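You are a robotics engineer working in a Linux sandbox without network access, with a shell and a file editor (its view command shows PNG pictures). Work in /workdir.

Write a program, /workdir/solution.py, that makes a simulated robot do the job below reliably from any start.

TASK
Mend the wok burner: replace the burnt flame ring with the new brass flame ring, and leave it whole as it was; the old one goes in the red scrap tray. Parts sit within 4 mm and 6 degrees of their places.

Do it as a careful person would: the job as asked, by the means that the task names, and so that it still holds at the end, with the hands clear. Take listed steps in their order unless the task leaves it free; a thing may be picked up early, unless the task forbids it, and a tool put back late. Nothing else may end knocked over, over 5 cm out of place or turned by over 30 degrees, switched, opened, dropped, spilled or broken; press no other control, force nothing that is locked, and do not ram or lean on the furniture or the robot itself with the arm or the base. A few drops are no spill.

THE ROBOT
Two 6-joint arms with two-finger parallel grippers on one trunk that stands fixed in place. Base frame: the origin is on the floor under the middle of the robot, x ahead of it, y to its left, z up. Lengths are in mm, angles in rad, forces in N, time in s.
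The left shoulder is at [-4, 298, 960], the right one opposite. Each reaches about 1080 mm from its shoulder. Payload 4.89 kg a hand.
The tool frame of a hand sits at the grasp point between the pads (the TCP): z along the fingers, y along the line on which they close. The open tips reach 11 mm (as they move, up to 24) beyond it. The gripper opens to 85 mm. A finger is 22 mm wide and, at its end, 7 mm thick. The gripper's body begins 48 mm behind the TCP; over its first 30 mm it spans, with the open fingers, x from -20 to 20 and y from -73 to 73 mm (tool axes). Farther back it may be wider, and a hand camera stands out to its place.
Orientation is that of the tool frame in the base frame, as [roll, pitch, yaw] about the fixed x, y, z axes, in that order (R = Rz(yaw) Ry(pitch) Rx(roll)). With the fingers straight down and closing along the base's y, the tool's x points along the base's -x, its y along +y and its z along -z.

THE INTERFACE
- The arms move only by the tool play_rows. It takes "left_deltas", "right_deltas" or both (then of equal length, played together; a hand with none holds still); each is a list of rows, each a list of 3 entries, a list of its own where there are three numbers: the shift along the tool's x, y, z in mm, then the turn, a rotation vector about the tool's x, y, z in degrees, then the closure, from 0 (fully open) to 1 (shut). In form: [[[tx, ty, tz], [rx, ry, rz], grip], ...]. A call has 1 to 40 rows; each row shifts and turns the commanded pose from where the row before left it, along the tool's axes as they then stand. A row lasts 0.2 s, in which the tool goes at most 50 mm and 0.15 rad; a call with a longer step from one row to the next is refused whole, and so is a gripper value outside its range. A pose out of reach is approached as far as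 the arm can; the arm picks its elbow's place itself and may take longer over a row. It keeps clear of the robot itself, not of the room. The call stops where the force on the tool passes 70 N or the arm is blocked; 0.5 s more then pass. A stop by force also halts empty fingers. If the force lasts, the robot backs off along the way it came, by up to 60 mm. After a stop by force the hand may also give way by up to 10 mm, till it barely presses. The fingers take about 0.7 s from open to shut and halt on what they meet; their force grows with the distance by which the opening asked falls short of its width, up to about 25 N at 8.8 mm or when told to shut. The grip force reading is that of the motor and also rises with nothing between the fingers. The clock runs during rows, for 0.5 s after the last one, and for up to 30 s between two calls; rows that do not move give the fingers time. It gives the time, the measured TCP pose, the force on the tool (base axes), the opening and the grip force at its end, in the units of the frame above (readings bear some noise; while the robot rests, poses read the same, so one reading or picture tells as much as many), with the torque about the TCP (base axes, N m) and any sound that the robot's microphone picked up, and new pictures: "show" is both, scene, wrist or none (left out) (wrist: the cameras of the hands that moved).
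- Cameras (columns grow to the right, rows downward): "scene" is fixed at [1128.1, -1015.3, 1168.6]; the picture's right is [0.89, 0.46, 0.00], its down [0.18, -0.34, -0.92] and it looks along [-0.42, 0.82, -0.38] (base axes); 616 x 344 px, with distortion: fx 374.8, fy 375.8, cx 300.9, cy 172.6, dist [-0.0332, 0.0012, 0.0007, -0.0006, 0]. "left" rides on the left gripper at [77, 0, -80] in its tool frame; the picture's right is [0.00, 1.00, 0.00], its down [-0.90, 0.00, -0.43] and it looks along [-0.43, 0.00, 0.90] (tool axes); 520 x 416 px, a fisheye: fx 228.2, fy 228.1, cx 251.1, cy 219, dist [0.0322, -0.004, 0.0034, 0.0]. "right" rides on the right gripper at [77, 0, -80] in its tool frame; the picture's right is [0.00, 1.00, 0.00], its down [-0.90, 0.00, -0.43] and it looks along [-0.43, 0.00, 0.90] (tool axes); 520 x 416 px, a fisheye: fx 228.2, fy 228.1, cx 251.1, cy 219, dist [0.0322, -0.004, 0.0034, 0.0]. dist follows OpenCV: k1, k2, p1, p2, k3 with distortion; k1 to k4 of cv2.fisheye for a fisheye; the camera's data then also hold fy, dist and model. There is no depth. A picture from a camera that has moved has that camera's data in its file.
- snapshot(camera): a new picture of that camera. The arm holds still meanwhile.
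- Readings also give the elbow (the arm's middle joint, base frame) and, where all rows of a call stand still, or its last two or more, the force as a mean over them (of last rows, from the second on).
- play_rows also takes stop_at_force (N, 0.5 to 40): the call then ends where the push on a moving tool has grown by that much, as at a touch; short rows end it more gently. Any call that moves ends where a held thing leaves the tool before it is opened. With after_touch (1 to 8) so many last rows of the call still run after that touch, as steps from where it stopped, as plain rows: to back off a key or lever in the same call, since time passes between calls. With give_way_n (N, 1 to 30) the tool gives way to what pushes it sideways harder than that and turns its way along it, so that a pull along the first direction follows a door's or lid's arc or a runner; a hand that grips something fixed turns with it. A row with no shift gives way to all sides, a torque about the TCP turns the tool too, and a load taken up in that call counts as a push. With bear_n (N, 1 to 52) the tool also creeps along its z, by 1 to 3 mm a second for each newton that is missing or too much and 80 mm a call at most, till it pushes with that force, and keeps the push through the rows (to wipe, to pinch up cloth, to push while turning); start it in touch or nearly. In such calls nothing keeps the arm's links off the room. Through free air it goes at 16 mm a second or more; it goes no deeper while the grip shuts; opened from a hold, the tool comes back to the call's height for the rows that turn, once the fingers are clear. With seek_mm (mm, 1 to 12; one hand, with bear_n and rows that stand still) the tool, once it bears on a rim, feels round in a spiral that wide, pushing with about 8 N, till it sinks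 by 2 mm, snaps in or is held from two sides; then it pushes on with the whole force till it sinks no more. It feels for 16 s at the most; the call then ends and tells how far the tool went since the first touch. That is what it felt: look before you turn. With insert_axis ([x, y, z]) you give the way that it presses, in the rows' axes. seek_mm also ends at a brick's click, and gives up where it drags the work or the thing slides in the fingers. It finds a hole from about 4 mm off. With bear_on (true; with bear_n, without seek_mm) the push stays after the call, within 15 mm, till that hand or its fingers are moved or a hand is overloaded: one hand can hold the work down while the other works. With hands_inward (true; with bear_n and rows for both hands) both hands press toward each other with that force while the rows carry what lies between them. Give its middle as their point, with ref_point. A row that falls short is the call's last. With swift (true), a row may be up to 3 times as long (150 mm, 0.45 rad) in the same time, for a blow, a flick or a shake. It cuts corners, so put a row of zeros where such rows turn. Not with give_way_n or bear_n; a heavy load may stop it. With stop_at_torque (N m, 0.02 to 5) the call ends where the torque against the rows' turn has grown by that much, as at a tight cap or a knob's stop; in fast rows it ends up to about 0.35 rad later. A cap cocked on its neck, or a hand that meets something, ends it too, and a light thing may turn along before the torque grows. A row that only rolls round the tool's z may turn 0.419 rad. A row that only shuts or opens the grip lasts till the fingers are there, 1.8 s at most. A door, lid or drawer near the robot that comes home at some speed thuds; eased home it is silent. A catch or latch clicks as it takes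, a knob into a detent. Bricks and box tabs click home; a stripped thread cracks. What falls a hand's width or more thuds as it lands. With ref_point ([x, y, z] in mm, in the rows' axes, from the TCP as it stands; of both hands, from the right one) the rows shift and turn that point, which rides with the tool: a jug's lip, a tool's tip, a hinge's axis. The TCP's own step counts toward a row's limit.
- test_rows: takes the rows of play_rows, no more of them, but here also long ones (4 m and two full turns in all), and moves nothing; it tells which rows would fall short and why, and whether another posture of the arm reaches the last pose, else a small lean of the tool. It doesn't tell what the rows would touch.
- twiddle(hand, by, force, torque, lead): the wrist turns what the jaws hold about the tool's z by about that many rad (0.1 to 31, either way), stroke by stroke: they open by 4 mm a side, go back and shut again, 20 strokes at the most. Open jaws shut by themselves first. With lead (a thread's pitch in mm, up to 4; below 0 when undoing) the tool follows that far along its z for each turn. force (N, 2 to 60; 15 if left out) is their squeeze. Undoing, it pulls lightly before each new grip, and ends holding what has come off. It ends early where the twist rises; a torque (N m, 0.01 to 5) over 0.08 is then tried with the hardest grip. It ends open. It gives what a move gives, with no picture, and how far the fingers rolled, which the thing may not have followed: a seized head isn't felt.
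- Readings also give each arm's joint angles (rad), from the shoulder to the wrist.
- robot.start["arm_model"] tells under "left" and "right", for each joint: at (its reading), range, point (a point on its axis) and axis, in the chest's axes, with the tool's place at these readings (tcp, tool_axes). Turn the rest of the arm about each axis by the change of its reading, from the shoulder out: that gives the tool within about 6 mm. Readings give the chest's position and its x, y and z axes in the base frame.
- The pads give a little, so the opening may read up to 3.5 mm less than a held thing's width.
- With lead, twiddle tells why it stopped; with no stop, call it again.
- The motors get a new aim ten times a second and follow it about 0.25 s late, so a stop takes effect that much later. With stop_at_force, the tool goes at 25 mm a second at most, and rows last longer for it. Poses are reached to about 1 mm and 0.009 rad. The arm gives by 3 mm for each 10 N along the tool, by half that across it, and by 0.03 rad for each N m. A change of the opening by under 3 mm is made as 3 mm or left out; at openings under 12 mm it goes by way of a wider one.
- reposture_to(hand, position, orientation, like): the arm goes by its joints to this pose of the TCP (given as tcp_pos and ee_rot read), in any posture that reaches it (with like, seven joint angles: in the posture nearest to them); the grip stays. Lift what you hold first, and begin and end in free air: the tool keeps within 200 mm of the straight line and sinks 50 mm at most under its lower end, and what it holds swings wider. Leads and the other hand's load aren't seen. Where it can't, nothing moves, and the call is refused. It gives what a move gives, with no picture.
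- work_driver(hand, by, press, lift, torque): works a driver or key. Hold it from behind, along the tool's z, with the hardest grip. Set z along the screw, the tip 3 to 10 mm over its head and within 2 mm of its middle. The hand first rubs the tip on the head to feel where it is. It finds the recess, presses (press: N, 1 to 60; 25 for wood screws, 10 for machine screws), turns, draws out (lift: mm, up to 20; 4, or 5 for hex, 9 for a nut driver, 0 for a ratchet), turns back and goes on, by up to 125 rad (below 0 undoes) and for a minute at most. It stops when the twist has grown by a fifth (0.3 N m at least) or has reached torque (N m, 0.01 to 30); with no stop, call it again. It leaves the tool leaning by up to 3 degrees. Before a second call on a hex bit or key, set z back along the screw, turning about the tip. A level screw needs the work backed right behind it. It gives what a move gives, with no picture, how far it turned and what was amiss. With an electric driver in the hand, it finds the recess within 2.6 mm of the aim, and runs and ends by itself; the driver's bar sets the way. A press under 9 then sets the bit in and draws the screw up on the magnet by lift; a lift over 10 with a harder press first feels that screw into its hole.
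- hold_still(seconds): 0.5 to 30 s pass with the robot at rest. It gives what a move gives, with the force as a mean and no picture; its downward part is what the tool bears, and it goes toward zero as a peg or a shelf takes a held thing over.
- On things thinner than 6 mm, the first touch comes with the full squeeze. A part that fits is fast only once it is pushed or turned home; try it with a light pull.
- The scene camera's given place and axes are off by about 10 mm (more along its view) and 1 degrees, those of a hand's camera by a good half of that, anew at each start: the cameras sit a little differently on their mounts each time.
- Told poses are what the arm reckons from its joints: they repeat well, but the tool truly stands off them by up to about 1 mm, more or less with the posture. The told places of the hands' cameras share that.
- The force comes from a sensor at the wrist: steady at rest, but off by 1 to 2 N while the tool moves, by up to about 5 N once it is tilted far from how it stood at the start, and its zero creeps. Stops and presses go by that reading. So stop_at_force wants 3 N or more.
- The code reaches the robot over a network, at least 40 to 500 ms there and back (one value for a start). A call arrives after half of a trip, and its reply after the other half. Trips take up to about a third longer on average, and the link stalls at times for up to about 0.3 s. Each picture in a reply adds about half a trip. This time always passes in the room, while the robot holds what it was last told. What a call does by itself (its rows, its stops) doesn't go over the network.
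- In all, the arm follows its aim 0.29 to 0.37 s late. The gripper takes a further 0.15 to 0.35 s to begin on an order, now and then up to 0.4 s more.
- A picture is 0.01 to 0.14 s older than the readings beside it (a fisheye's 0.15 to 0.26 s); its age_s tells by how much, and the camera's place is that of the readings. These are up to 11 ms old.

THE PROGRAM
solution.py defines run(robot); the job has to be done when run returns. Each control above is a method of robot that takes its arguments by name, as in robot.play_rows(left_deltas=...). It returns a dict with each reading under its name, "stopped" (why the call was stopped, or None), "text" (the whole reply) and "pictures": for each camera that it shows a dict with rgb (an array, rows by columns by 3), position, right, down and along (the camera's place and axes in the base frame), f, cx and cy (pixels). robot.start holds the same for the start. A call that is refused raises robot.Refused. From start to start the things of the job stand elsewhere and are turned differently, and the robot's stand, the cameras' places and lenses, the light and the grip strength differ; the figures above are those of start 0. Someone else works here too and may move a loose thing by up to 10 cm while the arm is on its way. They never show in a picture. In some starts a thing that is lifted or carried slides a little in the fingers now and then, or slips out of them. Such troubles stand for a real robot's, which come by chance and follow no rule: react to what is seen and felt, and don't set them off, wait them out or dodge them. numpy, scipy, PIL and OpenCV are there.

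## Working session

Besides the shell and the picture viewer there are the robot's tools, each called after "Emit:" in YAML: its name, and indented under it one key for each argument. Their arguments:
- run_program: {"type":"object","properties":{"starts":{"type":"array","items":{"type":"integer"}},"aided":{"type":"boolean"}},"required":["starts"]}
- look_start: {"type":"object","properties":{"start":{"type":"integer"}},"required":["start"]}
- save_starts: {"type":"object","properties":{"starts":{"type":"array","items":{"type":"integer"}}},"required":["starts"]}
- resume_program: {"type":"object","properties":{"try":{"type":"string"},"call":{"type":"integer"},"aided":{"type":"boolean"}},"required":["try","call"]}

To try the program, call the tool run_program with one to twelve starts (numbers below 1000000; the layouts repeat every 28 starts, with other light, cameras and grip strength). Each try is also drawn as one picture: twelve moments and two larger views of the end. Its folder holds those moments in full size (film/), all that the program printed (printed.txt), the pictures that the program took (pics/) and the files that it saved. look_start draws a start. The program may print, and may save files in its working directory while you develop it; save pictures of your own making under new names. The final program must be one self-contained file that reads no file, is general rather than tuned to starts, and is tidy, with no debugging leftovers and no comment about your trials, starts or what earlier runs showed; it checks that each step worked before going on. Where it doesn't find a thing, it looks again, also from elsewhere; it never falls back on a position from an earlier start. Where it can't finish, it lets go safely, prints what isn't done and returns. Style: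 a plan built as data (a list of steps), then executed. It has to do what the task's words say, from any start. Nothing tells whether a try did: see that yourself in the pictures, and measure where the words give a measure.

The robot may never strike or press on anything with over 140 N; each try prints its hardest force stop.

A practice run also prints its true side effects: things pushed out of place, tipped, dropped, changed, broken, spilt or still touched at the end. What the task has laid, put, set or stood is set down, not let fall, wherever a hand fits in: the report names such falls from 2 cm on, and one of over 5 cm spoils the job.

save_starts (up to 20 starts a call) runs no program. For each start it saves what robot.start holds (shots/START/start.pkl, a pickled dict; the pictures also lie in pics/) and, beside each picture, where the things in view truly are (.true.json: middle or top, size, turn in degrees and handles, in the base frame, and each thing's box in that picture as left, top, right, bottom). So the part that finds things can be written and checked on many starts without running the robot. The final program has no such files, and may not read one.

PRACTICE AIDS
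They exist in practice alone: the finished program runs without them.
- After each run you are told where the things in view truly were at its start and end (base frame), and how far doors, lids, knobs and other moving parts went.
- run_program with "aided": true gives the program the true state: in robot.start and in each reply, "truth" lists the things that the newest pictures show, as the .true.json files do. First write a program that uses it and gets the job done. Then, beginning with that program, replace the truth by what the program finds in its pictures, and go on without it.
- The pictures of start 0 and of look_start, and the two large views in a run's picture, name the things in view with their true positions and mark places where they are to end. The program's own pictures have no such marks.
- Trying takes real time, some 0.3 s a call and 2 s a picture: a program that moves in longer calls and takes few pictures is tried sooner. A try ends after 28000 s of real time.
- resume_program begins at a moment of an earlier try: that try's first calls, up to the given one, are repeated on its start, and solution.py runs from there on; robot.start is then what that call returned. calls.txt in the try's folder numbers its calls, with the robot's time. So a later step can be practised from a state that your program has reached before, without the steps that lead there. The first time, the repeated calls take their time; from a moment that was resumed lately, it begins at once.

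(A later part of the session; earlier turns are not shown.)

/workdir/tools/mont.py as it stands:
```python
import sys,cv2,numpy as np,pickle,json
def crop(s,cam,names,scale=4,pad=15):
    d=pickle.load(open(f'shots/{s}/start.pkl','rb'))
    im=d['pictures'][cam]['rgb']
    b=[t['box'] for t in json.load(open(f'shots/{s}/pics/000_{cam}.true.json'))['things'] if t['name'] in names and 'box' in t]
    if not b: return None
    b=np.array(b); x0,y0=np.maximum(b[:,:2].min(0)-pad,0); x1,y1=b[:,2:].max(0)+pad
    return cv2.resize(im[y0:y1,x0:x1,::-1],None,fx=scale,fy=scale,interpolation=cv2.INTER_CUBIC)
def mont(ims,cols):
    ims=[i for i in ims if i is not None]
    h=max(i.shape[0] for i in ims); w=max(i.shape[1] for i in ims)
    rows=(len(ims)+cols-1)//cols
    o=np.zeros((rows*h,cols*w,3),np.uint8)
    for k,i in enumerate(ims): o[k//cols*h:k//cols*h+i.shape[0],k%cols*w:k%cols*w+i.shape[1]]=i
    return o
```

```bash
cd /workdir; ls; cat tools/base.py; cat tools/cam.py
```

```text
pics
runs
shots
solution.py
start0
tmp
tools
import numpy as np, cv2, pickle, json
from scipy.spatial.transform import Rotation as Rot
def U(a): return np.array([np.cos(a),np.sin(a),0])
Z=np.array([0,0,1.])
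def pose_of(r,h):
    return np.array(r[h+'_tcp_pos'],float), Rot.from_euler('xyz',r[h+'_ee_rot']).as_matrix()
def down(yaw,pitch=0.0,roll=0.0):
    R=Rot.from_euler('z',yaw).as_matrix()@Rot.from_euler('y',-pitch).as_matrix()@Rot.from_euler('x',roll).as_matrix()
    return R@np.diag([-1.,1,-1])
CR=np.array([[0,1,0],[-0.9028,0,-0.4301],[-0.4301,0,0.9028]]).T
def campose(p):
    R=np.array([p['right'],p['down'],p['along']],float).T@CR.T
    u,_,vt=np.linalg.svd(R); R=u@vt
    return p['position']-R@np.array([77,0,-80.]),R
class Arm:
    def __init__(s,robot,h):
        s.robot=robot; s.h=h; s.r=robot.start; s.g=1-s.r[h+'_width']/85.3 if s.r[h+'_finger_force']<10 else 1.0
        s.g=min(1,max(0,s.g))
        s.p,s.R=campose(robot.snapshot(camera=h)['pictures'][h])
    def pose(s): return pose_of(s.r,s.h)
    def rows(s,way,step=45,turn=0.14):
        p,R=s.p,s.R; out=[]; g=s.g
        for q,Q in way:
            q=np.array(q,float); Q=R if Q is None else Q
            rv=Rot.from_matrix(R.T@Q).as_rotvec()
            n=max(1,int(np.ceil(max(np.linalg.norm(q-p)/step,np.linalg.norm(rv)/turn))))
            d=(q-p)/n; dR=Rot.from_rotvec(rv/n).as_matrix()
            for i in range(n):
                out.append([(R.T@d).tolist(),np.degrees(rv/n).tolist(),g]); R=R@dR
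            p=q
        s.p,s.R=p,R
        return out
    def play(s,rows,**k):
        for i in range(0,len(rows),40):
            s.r=s.robot.play_rows(**{s.h+'_deltas':rows[i:i+40]},**k)
            if s.r['stopped'] or 'out of reach' in s.r['text'] or 'bear_n' in k:
                if 'as was asked' not in (s.r['stopped'] or ''): print('STOP',s.r['time_s'],s.r['stopped'],s.r[s.h+'_tcp_pos'],[l for l in s.r['text'].split('\n') if 'reach' in l or 'sound' in l or 'heard' in l])
                s.p,s.R=s.pose(); break
        return s.r
    def go(s,*way,step=45,**k):
        return s.play(s.rows(way,step),**k)
    def grip(s,g,**k):
        s.g=g; return s.play([[[0,0,0],[0,0,0],g]],**k)
    def open(s,w): return s.grip(1-w/85)
    def snap(s,name=None,cam=None):
        r=s.robot.snapshot(camera=cam or s.h)
        p=r['pictures'][cam or s.h]
        if name: pickle.dump(dict(pic=p,r={k:v for k,v in s.r.items() if k!='pictures'},truth=r.get('truth'),cmd=(s.p,s.R)),open(name+'.pkl','wb'))
        return p
    def st(s,n):
        r=s.r; h=s.h
        print(n,r['time_s'],r[h+'_tcp_pos'],'e',np.round(r[h+'_tcp_pos']-s.p,1),'F',r[h+'_contact_force'],r[h+'_ft_torque'],'w',r[h+'_width'],r[h+'_finger_force'],(r['stopped'] or '')[:30], [l[:150] for l in r['text'].split('\n') if not l.startswith(('left_','right_','chest','time','stopped in','right joints','left joints'))] or '')
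    def over(s,p,R,z=950):
        z=max(s.p[2],p[2],z)
        s.go(([*s.p[:2],z],None),([*p[:2],z],R),(p,R))
    def view(s,name,target,dist,yaw,pitch):
        R=down(yaw,pitch)
        along=R@np.array([-0.43,0,0.90]); dn=R@np.array([-0.9,0,-0.43])
        d=along*np.cos(0.25)-dn*np.sin(0.25)
        cam=np.array(target)-d*dist
        s.over(cam-R@np.array([77,0,-80.]),R)
        s.r=s.robot.hold_still(seconds=0.5)
        s.snap(name)

    def push(s,d,force=6,step=5):
        p0=s.p.copy(); R=s.R; d=np.array(d,float); u=d/np.linalg.norm(d)
        bias=s.pose()[0]-p0
        s.go((p0+d,None),step=step,stop_at_force=force)
        if s.r['stopped']:
            s.p=p0+u*((s.pose()[0]-p0)@u); s.R=R
            return True
        return False
    def insert(s,P,zin,tag=''):
        # P: TCP place when seated
        y=s.R[:,1]
        for o in [0,1.1,-1.1,2.2,-2.2]:
            s.go((P+y*o+Z*(zin+4),None),step=10)
            s.push(-Z*(zin+7),5)
            print(tag,'offset',o,'z-left',np.round(s.p[2]-P[2],1),s.r[s.h+'_contact_force'])
            if s.p[2]-P[2]<3: return True
            s.go((s.p*[1,1,0]+Z*(P[2]+zin+4),None),step=10)
        return False
def reach(h,p,R):
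    s=1 if h=='right' else -1
    W=p-242*R[:,2]-[60,-420*s,960]; pan=np.arctan2(W[1],W[0])-s*np.arcsin(134/np.hypot(W[0],W[1]))
    lat=U(pan+np.pi/2); a=np.cross(R[:,2],lat); a/=np.linalg.norm(a)
    P=W-100*a
    return np.hypot(P@U(pan),P[2]), np.arctan2(a@R[:,1],-a@R[:,0])
def survey(A,name,target,specs,zmin=900):
    for i,(dist,yaw,pitch,off) in enumerate(specs):
        R=down(yaw,pitch)
        along=R@np.array([-0.43,0,0.90]); dn=R@np.array([-0.9,0,-0.43])
        d=along*np.cos(0.3)-dn*np.sin(0.3)+R[:,1]*off
        p=np.array(target)-d*dist-R@np.array([77,0,-80.])
        r,q=reach(A.h,p,R)
        if r>805 or abs(q)>2.9 or p[2]<zmin: print('skip',name,i,r,q,p); continue
        h0=np.arctan2(-A.R[1,0],-A.R[0,0]); mid=down((h0+yaw)/2,pitch/2)
        z=max(p[2],A.p[2],930)
        A.play(A.rows([([*A.p[:2],z],None),([*(p+A.p)[:2]/2,z],mid),([*p[:2],z],R),(p,R)])+[[[0,0,0],[0,0,0],A.g]]*3)
        A.snap('%s_%d'%(name,i))
SP=[(300,0,0,0),(200,0,0,0),(230,0.8,0.3,0.2),(260,1.6,0,-0.2),(220,2.4,0,0),(230,1.6,0.5,0),(260,0.5,0.7,0),(220,-0.6,0.5,-0.2),(240,-1.5,0.1,0.2),(230,-2.4,0.0,0),(230,-2.0,-0.4,0),(340,-0.5,0.3,0)]
import numpy as np, cv2, pickle
from scipy.spatial.transform import Rotation as Rot
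class Cam:
    def __init__(s,p,corr=None):
        s.rgb=p['rgb']; s.p=p
        R=np.array([p['right'],p['down'],p['along']],float).T
        u,_,vt=np.linalg.svd(R); s.R0=u@vt; s.t0=np.array(p['position'],float)
        s.set(np.zeros(6) if corr is None else corr)
    def set(s,c):
        s.t=s.t0+s.R0@c[:3]; s.R=s.R0@Rot.from_rotvec(c[3:6]).as_matrix(); return s
    def proj(s,P):
        q=(np.asarray(P,float)-s.t)@s.R; p=s.p; k=p['dist']
        if p['model']=='fisheye':
            r=np.hypot(q[...,0],q[...,1])+1e-9; th=np.arctan2(r,q[...,2]); t2=th*th
            d=th*(1+t2*(k[0]+t2*(k[1]+t2*(k[2]+t2*k[3]))))/r
            x,y=q[...,0]*d,q[...,1]*d
        else:
            a,b=q[...,0]/q[...,2],q[...,1]/q[...,2]; r2=a*a+b*b; g=1+r2*(k[0]+r2*(k[1]+r2*k[4]))
            x=a*g+2*k[2]*a*b+k[3]*(r2+2*a*a); y=b*g+k[2]*(r2+2*b*b)+2*k[3]*a*b
        return np.stack([p['f']*x+p['cx'],p['fy']*y+p['cy']],-1)
    def ray(s,uv):
        p=s.p;k=p['dist']; uv=np.asarray(uv,float)
        x=(uv[...,0]-p['cx'])/p['f']; y=(uv[...,1]-p['cy'])/p['fy']; d=np.hypot(x,y)+1e-12; th=d.copy()
        for _ in range(8):
            t2=th*th; th=d/(1+t2*(k[0]+t2*(k[1]+t2*(k[2]+t2*k[3]))))
        return np.stack([np.sin(th)*x/d,np.sin(th)*y/d,np.cos(th)],-1)@s.R.T
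    def plane(s,o,u,v,ur,vr,res):
        a=np.arange(ur[0],ur[1],res); b=np.arange(vr[0],vr[1],res)
        P=np.array(o)+a[None,:,None]*np.array(u)+b[:,None,None]*np.array(v)
        m=s.proj(P).astype(np.float32)
        return cv2.remap(s.rgb,m[...,0],m[...,1],cv2.INTER_CUBIC)
def load(f,corr=None):
    d=pickle.load(open(f,'rb')); c=Cam(d['pic'],corr); c.d=d; return c
def grid(im,ur,vr,res,step=10):
    im=np.ascontiguousarray(im[...,::-1]); o=im.copy()
    for a in np.arange(np.ceil(ur[0]/step)*step,ur[1],step):
        x=int(round((a-ur[0])/res)); cv2.line(o,(x,0),(x,im.shape[0]),(0,255,0),1)
    for a in np.arange(np.ceil(vr[0]/step)*step,vr[1],step):
        x=int(round((a-vr[0])/res)); cv2.line(o,(0,x),(im.shape[1],x),(0,255,0),1)
    im=cv2.addWeighted(im,0.75,o,0.25,0)
    for a in np.arange(np.ceil(ur[0]/step)*step,ur[1],step):
        cv2.putText(im,'%d'%a,(int((a-ur[0])/res)+1,10),0,0.35,(0,0,255),1)
    for a in np.arange(np.ceil(vr[0]/step)*step,vr[1],step):
        cv2.putText(im,'%d'%a,(1,int((a-vr[0])/res)-1),0,0.35,(0,0,255),1)
    return im
```

```bash
cd /workdir; cat tools/geo.py; cat tools/show.py; cat tools/lay.py; ls runs/010_start0 | head -80; cat tmp/G2.json
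```

```text
import sys; sys.path.insert(0,'/workdir/tools')
from cam import *; from mont import mont
from scipy.ndimage import map_coordinates
from scipy.optimize import least_squares
def psdf(poly,q):
    a=np.array(poly,float); b=np.roll(a,-1,0); d=np.full(q.shape[:-1],1e9); ins=np.zeros(q.shape[:-1],bool)
    x,y=q[...,0],q[...,1]
    for (x0,y0),(x1,y1) in zip(a,b):
        ex,ey=x1-x0,y1-y0; t=np.clip(((x-x0)*ex+(y-y0)*ey)/(ex*ex+ey*ey+1e-12),0,1)
        d=np.minimum(d,np.hypot(x-x0-t*ex,y-y0-t*ey))
        if y0!=y1: ins^=((y0>y)!=(y1>y))&(x<x0+(y-y0)*ex/ey)
    return np.where(ins,-d,d)
def Rz(a): return Rot.from_euler('z',a,degrees=True).as_matrix()
class Lathe:
    def __init__(s,prof,o,R=np.eye(3),skip=()): s.prof=prof; s.o=np.array(o,float); s.R=R; s.skip=skip
    def edges(s):
        a=np.linspace(0,2*np.pi,72,endpoint=False); P=[];T=[]
        for i,(r,z) in enumerate(s.prof):
            if r<1 or i in s.skip: continue
            P.append(np.c_[r*np.cos(a),r*np.sin(a),z+0*a]); T.append(np.c_[-np.sin(a),np.cos(a),0*a])
        if not P: return np.zeros((0,3)),np.zeros((0,3))
        return np.vstack(P)@s.R.T+s.o,np.vstack(T)@s.R.T
    def sdf(s,P):
        q=(P-s.o)@s.R; return psdf([(r if r>0 else -20,z) for r,z in s.prof],np.stack([np.hypot(q[...,0],q[...,1]),q[...,2]],-1))
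class Prism:
    def __init__(s,poly,h,o,R,hole=None,skip=False): s.poly=poly; s.h=h; s.o=np.array(o,float); s.R=R; s.hole=hole; s.skip=skip
    def edges(s):
        if s.skip: return np.zeros((0,3)),np.zeros((0,3))
        a=np.array(s.poly,float); b=np.roll(a,-1,0); L=[]
        for p,q in zip(a,b):
            for y in (-s.h,s.h): L.append(([p[0],y,p[1]],[q[0],y,q[1]]))
            L.append(([p[0],-s.h,p[1]],[p[0],s.h,p[1]]))
        L=np.array(L); t=np.linspace(.15,.85,6)[None,:,None]
        P=(L[:,:1]*(1-t)+L[:,1:]*t).reshape(-1,3); T=np.repeat(L[:,1]-L[:,0],6,0); T/=np.linalg.norm(T,axis=1)[:,None]
        return P@s.R.T+s.o,T@s.R.T
    def sdf(s,P):
        if s.hole: return np.full(P.shape[:-1],99.)
        q=(P-s.o)@s.R; return np.maximum(psdf(s.poly,q[...,[0,2]]),abs(q[...,1])-s.h)
def box(x0,x1,z0,z1): return [(x0,z0),(x1,z0),(x1,z1),(x0,z1)]
def alledges(S):
    E=[s.edges() for s in S]; return np.vstack([e[0] for e in E]),np.vstack([e[1] for e in E])
def visible(S,P,c):
    d=c.t-P; d/=np.linalg.norm(d,axis=1)[:,None]
    t=np.r_[np.arange(1.2,12,1.2),np.arange(12,110,3.5)]
    Q=P[:,None]+d[:,None]*t[None,:,None]; v=np.ones(len(P),bool)
    for s in S:
        i=np.flatnonzero(v); v[i]=s.sdf(Q[i]).min(1)>-0.25
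    uv=c.proj(P); 
    v&=(uv[:,1]>5)&(uv[:,1]<np.where(abs(uv[:,0]-251)<130,246,285))&(np.hypot(uv[:,0]-251,uv[:,1]-219)<240)
    return v
def search(c,P,T,w):
    uv=c.proj(P); t=c.proj(P+T*.5)-uv; t/=np.linalg.norm(t,axis=1)[:,None]+1e-9; n=np.c_[-t[:,1],t[:,0]]
    s=np.arange(-w-1.5,w+1.6,.5); prof=0
    im=c.rgb.astype(np.float32)
    for k in (-1.5,0,1.5):
        m=(uv[:,None]+n[:,None]*s[None,:,None]+t[:,None]*k).astype(np.float32)
        prof=prof+cv2.remap(im,m[...,0],m[...,1],cv2.INTER_CUBIC)/3
    g=np.linalg.norm(prof[:,2:]-prof[:,:-2],axis=2); s=s[1:-1]
    pk=(g[:,1:-1]>=g[:,2:])&(g[:,1:-1]>g[:,:-2]); sc=np.where(pk,np.minimum(g[:,1:-1],25)*np.exp(-.5*(s[1:-1]/(w*.7))**2),0)
    i=sc.argmax(1)+1; r=np.arange(len(P)); a,b,d=g[r,i-1],g[r,i],g[r,i+1]
    off=s[i]+.5*np.clip(.5*(a-d)/(a-2*b+d-1e-9),-1,1)
    return uv+n*off[:,None],n,np.where(sc.max(1)>3,np.clip(b/20,0,1),0)
def fit(G,free,model,views,ws=(4,3,2,1.5,1.5),prior=3.):
    for w in ws:
        obs=[]
        for c,tag in views:
            setc(c,G); S=model(G,tag); P,T=alledges(S); v=visible(S,P,c)
            obs.append((v,)+search(c,P[v],T[v],w))
        x0=np.array([G[k] for k in free])
        def res(x):
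            g=dict(G); g.update(zip(free,x)); o=[]
            for (c,tag),(v,uv,n,wt) in zip(views,obs):
                setc(c,g); P,_=alledges(model(g,tag)); o.append(((c.proj(P[v])-uv)*n).sum(1)*wt)
            return np.concatenate(o+[(x-x0)/prior])
        r=least_squares(res,x0,loss='cauchy',f_scale=w/4,max_nfev=6,x_scale=1.0)
        G.update(zip(free,r.x)); print(w,'median',np.median(abs(r.fun[r.fun!=0])).round(3),flush=True)
    return G
def corr(G): return np.array([G['cx'],G['cy'],G['cz'],G['ra']/200,G['rb']/200,G['rc']/200])
def draw(G,model,c,tag,crop=None,sc=3):
    setc(c,G); S=model(G,tag); P,T=alledges(S); v=visible(S,P,c); uv=c.proj(P[v])
    x0,y0,x1,y1=crop or (0,0,520,300)
    im=cv2.resize((255*(c.rgb[y0:y1,x0:x1,::-1]/255.)**.7).astype(np.uint8),None,fx=sc,fy=sc,interpolation=cv2.INTER_CUBIC)
    for u in uv: cv2.circle(im,tuple(np.round(((u-[x0,y0])+.5)*sc-.5).astype(int)),1,(0,0,255),-1)
    return im

def setc(c,G):
    if not hasattr(c,'p0'): c.p0=dict(c.p); c.p=dict(c.p)
    c.set(corr(G)); c.p['f']=c.p0['f']+G.get('df',0); c.p['fy']=c.p0['fy']+G.get('df',0)
    c.p['cx']=c.p0['cx']+G.get('du',0); c.p['cy']=c.p0['cy']+G.get('dv',0); c.p['dist']=c.p0['dist']+[G.get('dk',0)/200,0,0,0]
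import sys,cv2,numpy as np,pickle
sys.path.insert(0,'/workdir/tools')
from mont import mont
# usage: show.py out cols scale files...
out,cols,sc=sys.argv[1],int(sys.argv[2]),float(sys.argv[3])
ims=[]
for f in sys.argv[4:]:
    crop=None
    if '@' in f: f,c=f.split('@'); crop=[int(x) for x in c.split(',')]
    im=pickle.load(open(f,'rb'))['pic']['rgb'][...,::-1] if f.endswith('pkl') else cv2.imread(f)
    if crop: im=im[crop[1]:crop[3],crop[0]:crop[2]]
    im=cv2.resize(np.ascontiguousarray(im),None,fx=sc,fy=sc,interpolation=cv2.INTER_CUBIC)
    cv2.putText(im,f.split('/')[-1][:-4],(3,14),0,0.5,(0,255,255),1)
    ims.append(im)
cv2.imwrite(out,mont(ims,cols))
import json,glob,pickle,numpy as np
for s in range(28):
    T={}
    for c in ['scene','left','right']:
        for t in json.load(open(f'shots/{s}/pics/000_{c}.true.json'))['things']:
            k=(t['name'],tuple(t.get('centre',t.get('top'))))
            T[k]=t
    d=pickle.load(open(f'shots/{s}/start.pkl','rb'))
    print('==',s,'L',d['left_tcp_pos'],'R',d['right_tcp_pos'],'cam',d['pictures']['scene']['position'],d['pictures']['scene']['rgb'].shape,d['pictures']['left']['rgb'].shape, d['pictures']['left']['f'])
    print('   '+' | '.join(f"{k[0]} {[int(x) for x in k[1]]} {t['yaw']:.0f}"+(f" {t['size']}" if s<2 else '') for k,t in sorted(T.items()) if k[0] not in('burner cap','wok burner frame') or s<2))
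FSRWC_0.pkl
FSRWC_1.pkl
FSRWC_10.pkl
FSRWC_11.pkl
FSRWC_2.pkl
FSRWC_3.pkl
FSRWC_4.pkl
FSRWC_5.pkl
FSRWC_6.pkl
FSRWC_7.pkl
FSRWC_8.pkl
FSRWC_9.pkl
F_0.pkl
F_1.pkl
F_10.pkl
F_11.pkl
F_2.pkl
F_3.pkl
F_4.pkl
F_5.pkl
F_6.pkl
F_7.pkl
F_8.pkl
F_9.pkl
KN_0.pkl
KN_1.pkl
KN_10.pkl
KN_11.pkl
KN_2.pkl
KN_3.pkl
KN_4.pkl
KN_5.pkl
KN_6.pkl
KN_7.pkl
KN_8.pkl
KN_9.pkl
T_0.pkl
T_1.pkl
T_2.pkl
T_3.pkl
T_4.pkl
T_5.pkl
calls.txt
film
film.png
pics
printed.txt
s0_slot.pkl
s1_slot.pkl
s2_slot.pkl
solution.py
wc_0.pkl
wc_1.pkl
wc_10.pkl
wc_11.pkl
wc_2.pkl
wc_3.pkl
wc_4.pkl
wc_5.pkl
wc_6.pkl
wc_7.pkl
wc_8.pkl
{"cx": 0.026877872742781892, "cy": -1.5936317849803427, "cz": 0.48008822937440715, "ra": -2.1189717690474734, "rb": -1.5025670280336683, "rc": 0.4268941225563399, "df": -0.19905386751434462, "du": -0.6134296861141859, "dv": 0.7217559427978658, "dk": 0.042985390682748086, "bx": 844.0006860068495, "by": -236.6528774669542, "ba": 29.59061760974472, "kx": 700.2775026550313, "ky": 6.276743329577621, "ka": 45.01013137415885, "nx": 568.6250208610608, "ny": -93.15626058171674, "wx": 475.73163192311495, "wy": 62.73957261586078, "qx": 601.8157151666517, "qy": 189.60955931707022, "fr0": 96.68500519326562, "fr1": 111.00211214438697, "fz0": 47.241750142070444, "fz1": 61.98033643839225, "p0": 85.89622392970726, "p1": 121.9956961803655, "pw": 14.018641122211218, "pz": 45.88098097284983, "pt": 85.0883172937107, "s0": 93.17564136864374, "s1": 115.38824758273218, "sw": 6.91383877776926, "dr": 55.963025611154144, "dz0": 50.68218775338611, "dz1": 60.10027499844706, "spr": 18.364529560257882, "spz": 66.69449786182346, "rb_": 43.95976559757577, "rh": 21.759235011977793, "rf": 6.371098497785139, "rR": 52.0028817154381, "rt": 20.259376674334373, "shR": 78.31611304324605, "sht": 29.960049603852486, "shh": 45.033379768144215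, "shi": 73.69041981398787, "shf": 3.3538876916229854, "capz": 95.07050718837469, "capr": 25.727503697100627, "tip": 48.51532143988328, "tipz0": 102.04174649100312, "tipz1": 110.5888262785889, "inner": 90.82825643106521, "outer": 120.66925891041066, "topx": 116.81260855357158, "topz": 131.3081329751858, "topt": 135.0597029712904, "kz": 27.103290223406557, "kX": 37.5052215876846, "kY": 95.22641789018233, "ksl": 65.06589856138612, "kw": 6.449122690230215, "kl": 10.656436384459091, "lg0": 112.97258988974905, "lg1": 127.29085079497304, "lg2": 97.4272877293055, "lg3": 118.04978734619544, "lw": 8.242735264303912, "vx0": 123.9227138422835, "vx1": 155.00894854048082, "vz0": 32.019535860263574, "vz1": 38.20056819694934, "vw": 11.908667038794658, "kw2": 7.011822293732924, "kz0": 42.00332846498264, "kz1": 50.67814599313717}
```

```bash
cd /workdir; python tools/lay.py | grep -v '^==' | cut -c1-700 | sed -n '1,4p'; cat tmp/g2.py | head -60; python tools/show.py tmp/a.png 3 1 runs/010_start0/FSRWC_{0,1,2}.pkl runs/010_start0/{KN_0,wc_0,T_0}.pkl runs/009_start0/{r_lift,sh_lift,s0_slot}.pkl; ls runs/009_start0 runs/008_start0 runs/007_start0 runs/011_start0
```

```text
   brass flame ring [568, -92, 751] 34 [102.0, 102.0, 22.0] | burner cap [844, -236, 826] -60 [52.0, 52.0, 26.0] | burnt flame ring [844, -236, 811] -60 [102.0, 102.0, 22.0] | pan support [771, -193, 840] 150 [73.0, 12.0, 70.0] | pan support [843, -321, 840] -90 [73.0, 12.0, 70.0] | pan support [917, -194, 840] 30 [73.0, 12.0, 70.0] | red scrap tray [1030, -440, 744] -41 [140.0, 160.0] | slotted block [700, 7, 753] -45 [190.0, 75.0, 27.0] | wind shield [844, -236, 821] -60 [154.0, 154.0, 30.0] | wok burner frame [836, -240, 782] -60 [231.0, 274.0, 85.0]
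   brass flame ring [530, 220, 751] 142 [102.0, 102.0, 22.0] | burner cap [799, 324, 826] 13 [52.0, 52.0, 26.0] | burnt flame ring [799, 324, 811] 13 [102.0, 102.0, 22.0] | leaflet [793, 655, 873] -14 [420.0, 193.0, 265.0] | pan support [737, 266, 840] -137 [73.0, 12.0, 70.0] | pan support [780, 406, 840] 103 [73.0, 12.0, 70.0] | pan support [880, 299, 840] -17 [73.0, 12.0, 70.0] | red scrap tray [1102, 272, 744] -38 [140.0, 160.0] | slotted block [540, 400, 753] 0 [190.0, 75.0, 27.0] | wind shield [799, 324, 821] 13 [154.0, 154.0, 30.0] | wok burner frame [801, 315, 782] 13 [231.0, 274.0, 85.0]
   brass flame ring [617, -133, 751] 160 | burnt flame ring [863, -223, 811] -34 | pan support [779, -217, 840] 176 | pan support [900, -299, 840] -64 | pan support [911, -154, 840] 56 | red scrap tray [1041, -444, 744] -26 | slotted block [700, 7, 753] -45 | wind shield [863, -223, 821] -34
   brass flame ring [506, 175, 751] -119 | burnt flame ring [799, 251, 811] 13 | pan support [737, 194, 840] -137 | pan support [781, 333, 840] 103 | pan support [880, 226, 840] -17 | red scrap tray [1100, 292, 744] -10 | slotted block [540, 350, 753] 0 | wind shield [799, 251, 821] 13
import sys; sys.path.insert(0,'tools')
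from geo import *
import json,os,glob
G=dict(cx=0,cy=-1.5,cz=1,ra=-1,rb=0,rc=0,df=0,du=0,dv=0,dk=0,bx=843.7,by=-236.2,ba=30,kx=700,ky=7.2,ka=45,nx=568,ny=-92,wx=476,wy=63,qx=601,qy=191,
 fr0=98,fr1=112,fz0=48,fz1=62,p0=87,p1=124,pw=14,pz=46,pt=85,s0=95.3,s1=116.7,sw=6.7,dr=56,dz0=45,dz1=60,spr=19,spz=68,
 rb_=43,rh=20.7,rf=6,rR=51,rt=22,shR=77,sht=30,shh=45,shi=73.5,shf=3,capz=95,capr=26,tip=48.5,tipz0=103,tipz1=112,inner=91,outer=121,topx=117,topz=131,topt=135,
 kz=26.5,kX=37.5,kY=95,ksl=65,kw=6.75,kl=10.75,lg0=114,lg1=129,lg2=100,lg3=120,lw=7.5,vx0=130,vx1=154,vz0=25,vz1=49,vw=12,kw2=6,kz0=45,kz1=57)
if os.path.exists('tmp/G2.json'): G.update(json.load(open('tmp/G2.json')))
def ring(g,o): return Lathe([(g['rh'],0),(g['rR'],0),(g['rR'],g['rf']),(g['rb_'],g['rf']),(g['rb_'],g['rt']),(g['rh'],g['rt'])],o,skip=(3,))
def shield(g,o): return Lathe([(g['shh'],0),(g['shR'],0),(g['shR'],g['sht']),(g['shi'],g['sht']),(g['shi'],g['shf']),(g['shh'],g['shf'])],o,skip=(4,))
def cap(g,o): return Lathe([(0,-9),(19,-9),(19,0),(g['capr'],0),(g['capr'],g['capz']-82),(0,17)],o,skip=(1,2))
def model(g,tag):
    B=np.array([g['bx'],g['by'],740]); S=[]
    if 'F' in tag:
        S.append(Lathe(box(g['fr0'],g['fr1'],g['fz0'],g['fz1']),B))
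        S.append(Lathe([(0,g['dz0']),(g['dr'],g['dz0']),(g['dr'],g['dz1']),(g['spr'],g['dz1']),(g['spr'],g['spz']),(0,g['spz'])],B))
        S.append(Prism(box(-g['vx1'],-g['vx0'],g['vz0'],g['vz1']),g['vw'],B,Rz(g['ba'])))
        for k in range(3):
            R=Rz(g['ba']+120*k)
            S.append(Prism(box(g['p0'],g['p1'],g['pz'],g['pt']),g['pw'],B,R))
            S.append(Prism(box(50,90,g['kz0'],g['kz1']),g['kw2'],B,R))
            S.append(Prism(box(g['s0'],g['s1'],65,g['pt']),g['sw'],B,R,hole=True))
            S.append(Prism([(g['lg0'],0),(g['lg1'],0),(g['lg3'],g['pz']),(g['lg2'],g['pz'])],g['lw'],B,R))
            if 'S' in tag: S.append(Prism([(g['inner'],g['pt']),(g['outer'],g['pt']),(g['outer'],g['topz']),(g['topx'],g['topt']),(g['tip'],g['tipz1']),(g['tip'],g['tipz0']),(g['inner'],g['tipz0'])],6,B,R))
    if 'R' in tag: S.append(ring(g,B+[0,0,g['dz1']]))
    if 'W' in tag: S.append(shield(g,B+[0,0,g['dz1']+g['rf']]))
    if 'w' in tag: S.append(shield(g,[g['wx'],g['wy'],740]))
    if 'C' in tag: S.append(cap(g,B+[0,0,g['dz1']+g['rt']]))
    if 'c' in tag: S.append(cap(g,[g['qx'],g['qy'],749]))
    if 'N' in tag: S.append(ring(g,[g['nx'],g['ny'],740]))
    if 'K' in tag:
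        K=np.array([g['kx'],g['ky'],740]); R=Rz(g['ka'])
        S.append(Prism(box(-g['kX'],g['kX'],0,g['kz']),g['kY'],K,R))
        for k in (-1,0,1): S.append(Prism(box(-g['kl'],g['kl'],5,g['kz']),g['kw'],K+R[:,1]*k*g['ksl'],R,hole=True))
    return S
V=[(load(f),os.path.basename(f).split('_')[0]) for t in ('FSRWC','KN','wc','F') for f in sorted(glob.glob('runs/010_start0/%s_*.pkl'%t))]
if __name__=='__main__':
    free=[k for k in G if k not in sys.argv[2].split(',')]
    fit(G,free,model,V,ws=eval(sys.argv[1]))
    json.dump(G,open('tmp/G2.json','w')); print(' '.join('%s=%.1f'%kv for kv in G.items()))
runs/007_start0:
b_nosup.pkl
b_nosup2.pkl
calls.txt
cap_at.pkl
cap_grip.pkl
cap_lift.pkl
cap_side.pkl
film
film.png
ov1.pkl
ov2.pkl
pics
printed.txt
s0_grip.pkl
s0_left.pkl
s0_lift.pkl
s0_slot.pkl
s1_grip.pkl
s1_left.pkl
s1_lift.pkl
s1_slot.pkl
s2_grip.pkl
s2_left.pkl
s2_lift.pkl
s2_slot.pkl
solution.py

runs/008_start0:
b_bare.pkl
b_bare2.pkl
b_nocap.pkl
b_noshield.pkl
b_noshield2.pkl
blk_full.pkl
blk_full2.pkl
calls.txt
cap1.pkl
cap2.pkl
film
film.png
pics
printed.txt
r_at.pkl
r_grip.pkl
r_lift.pkl
r_side.pkl
s0_in.pkl
s0_left.pkl
s0_slot.pkl
s1_in.pkl
s1_left.pkl
s1_slot.pkl
s2_in.pkl
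s2_left.pkl
s2_slot.pkl
sh_at.pkl
sh_grip.pkl
sh_lift.pkl
sh_side.pkl
shield1.pkl
shield2.pkl
solution.py

runs/009_start0:
b_bare.pkl
b_bare2.pkl
b_nocap.pkl
b_noshield.pkl
b_noshield2.pkl
blk_full.pkl
blk_full2.pkl
calls.txt
cap1.pkl
cap2.pkl
film
film.png
pics
printed.txt
r_at.pkl
r_grip.pkl
r_lift.pkl
r_side.pkl
s0_in.pkl
s0_left.pkl
s0_slot.pkl
s1_in.pkl
s1_left.pkl
s1_slot.pkl
s2_in.pkl
s2_left.pkl
s2_slot.pkl
sh_at.pkl
sh_grip.pkl
sh_lift.pkl
sh_side.pkl
shield1.pkl
shield2.pkl
solution.py

runs/011_start0:
calls.txt
film
film.png
g2_side.pkl
g40_side.pkl
g85_side.pkl
gx_side.pkl
pics
printed.txt
solution.py
t0.pkl
t45.pkl
t60.pkl
t70.pkl
t80.pkl
```

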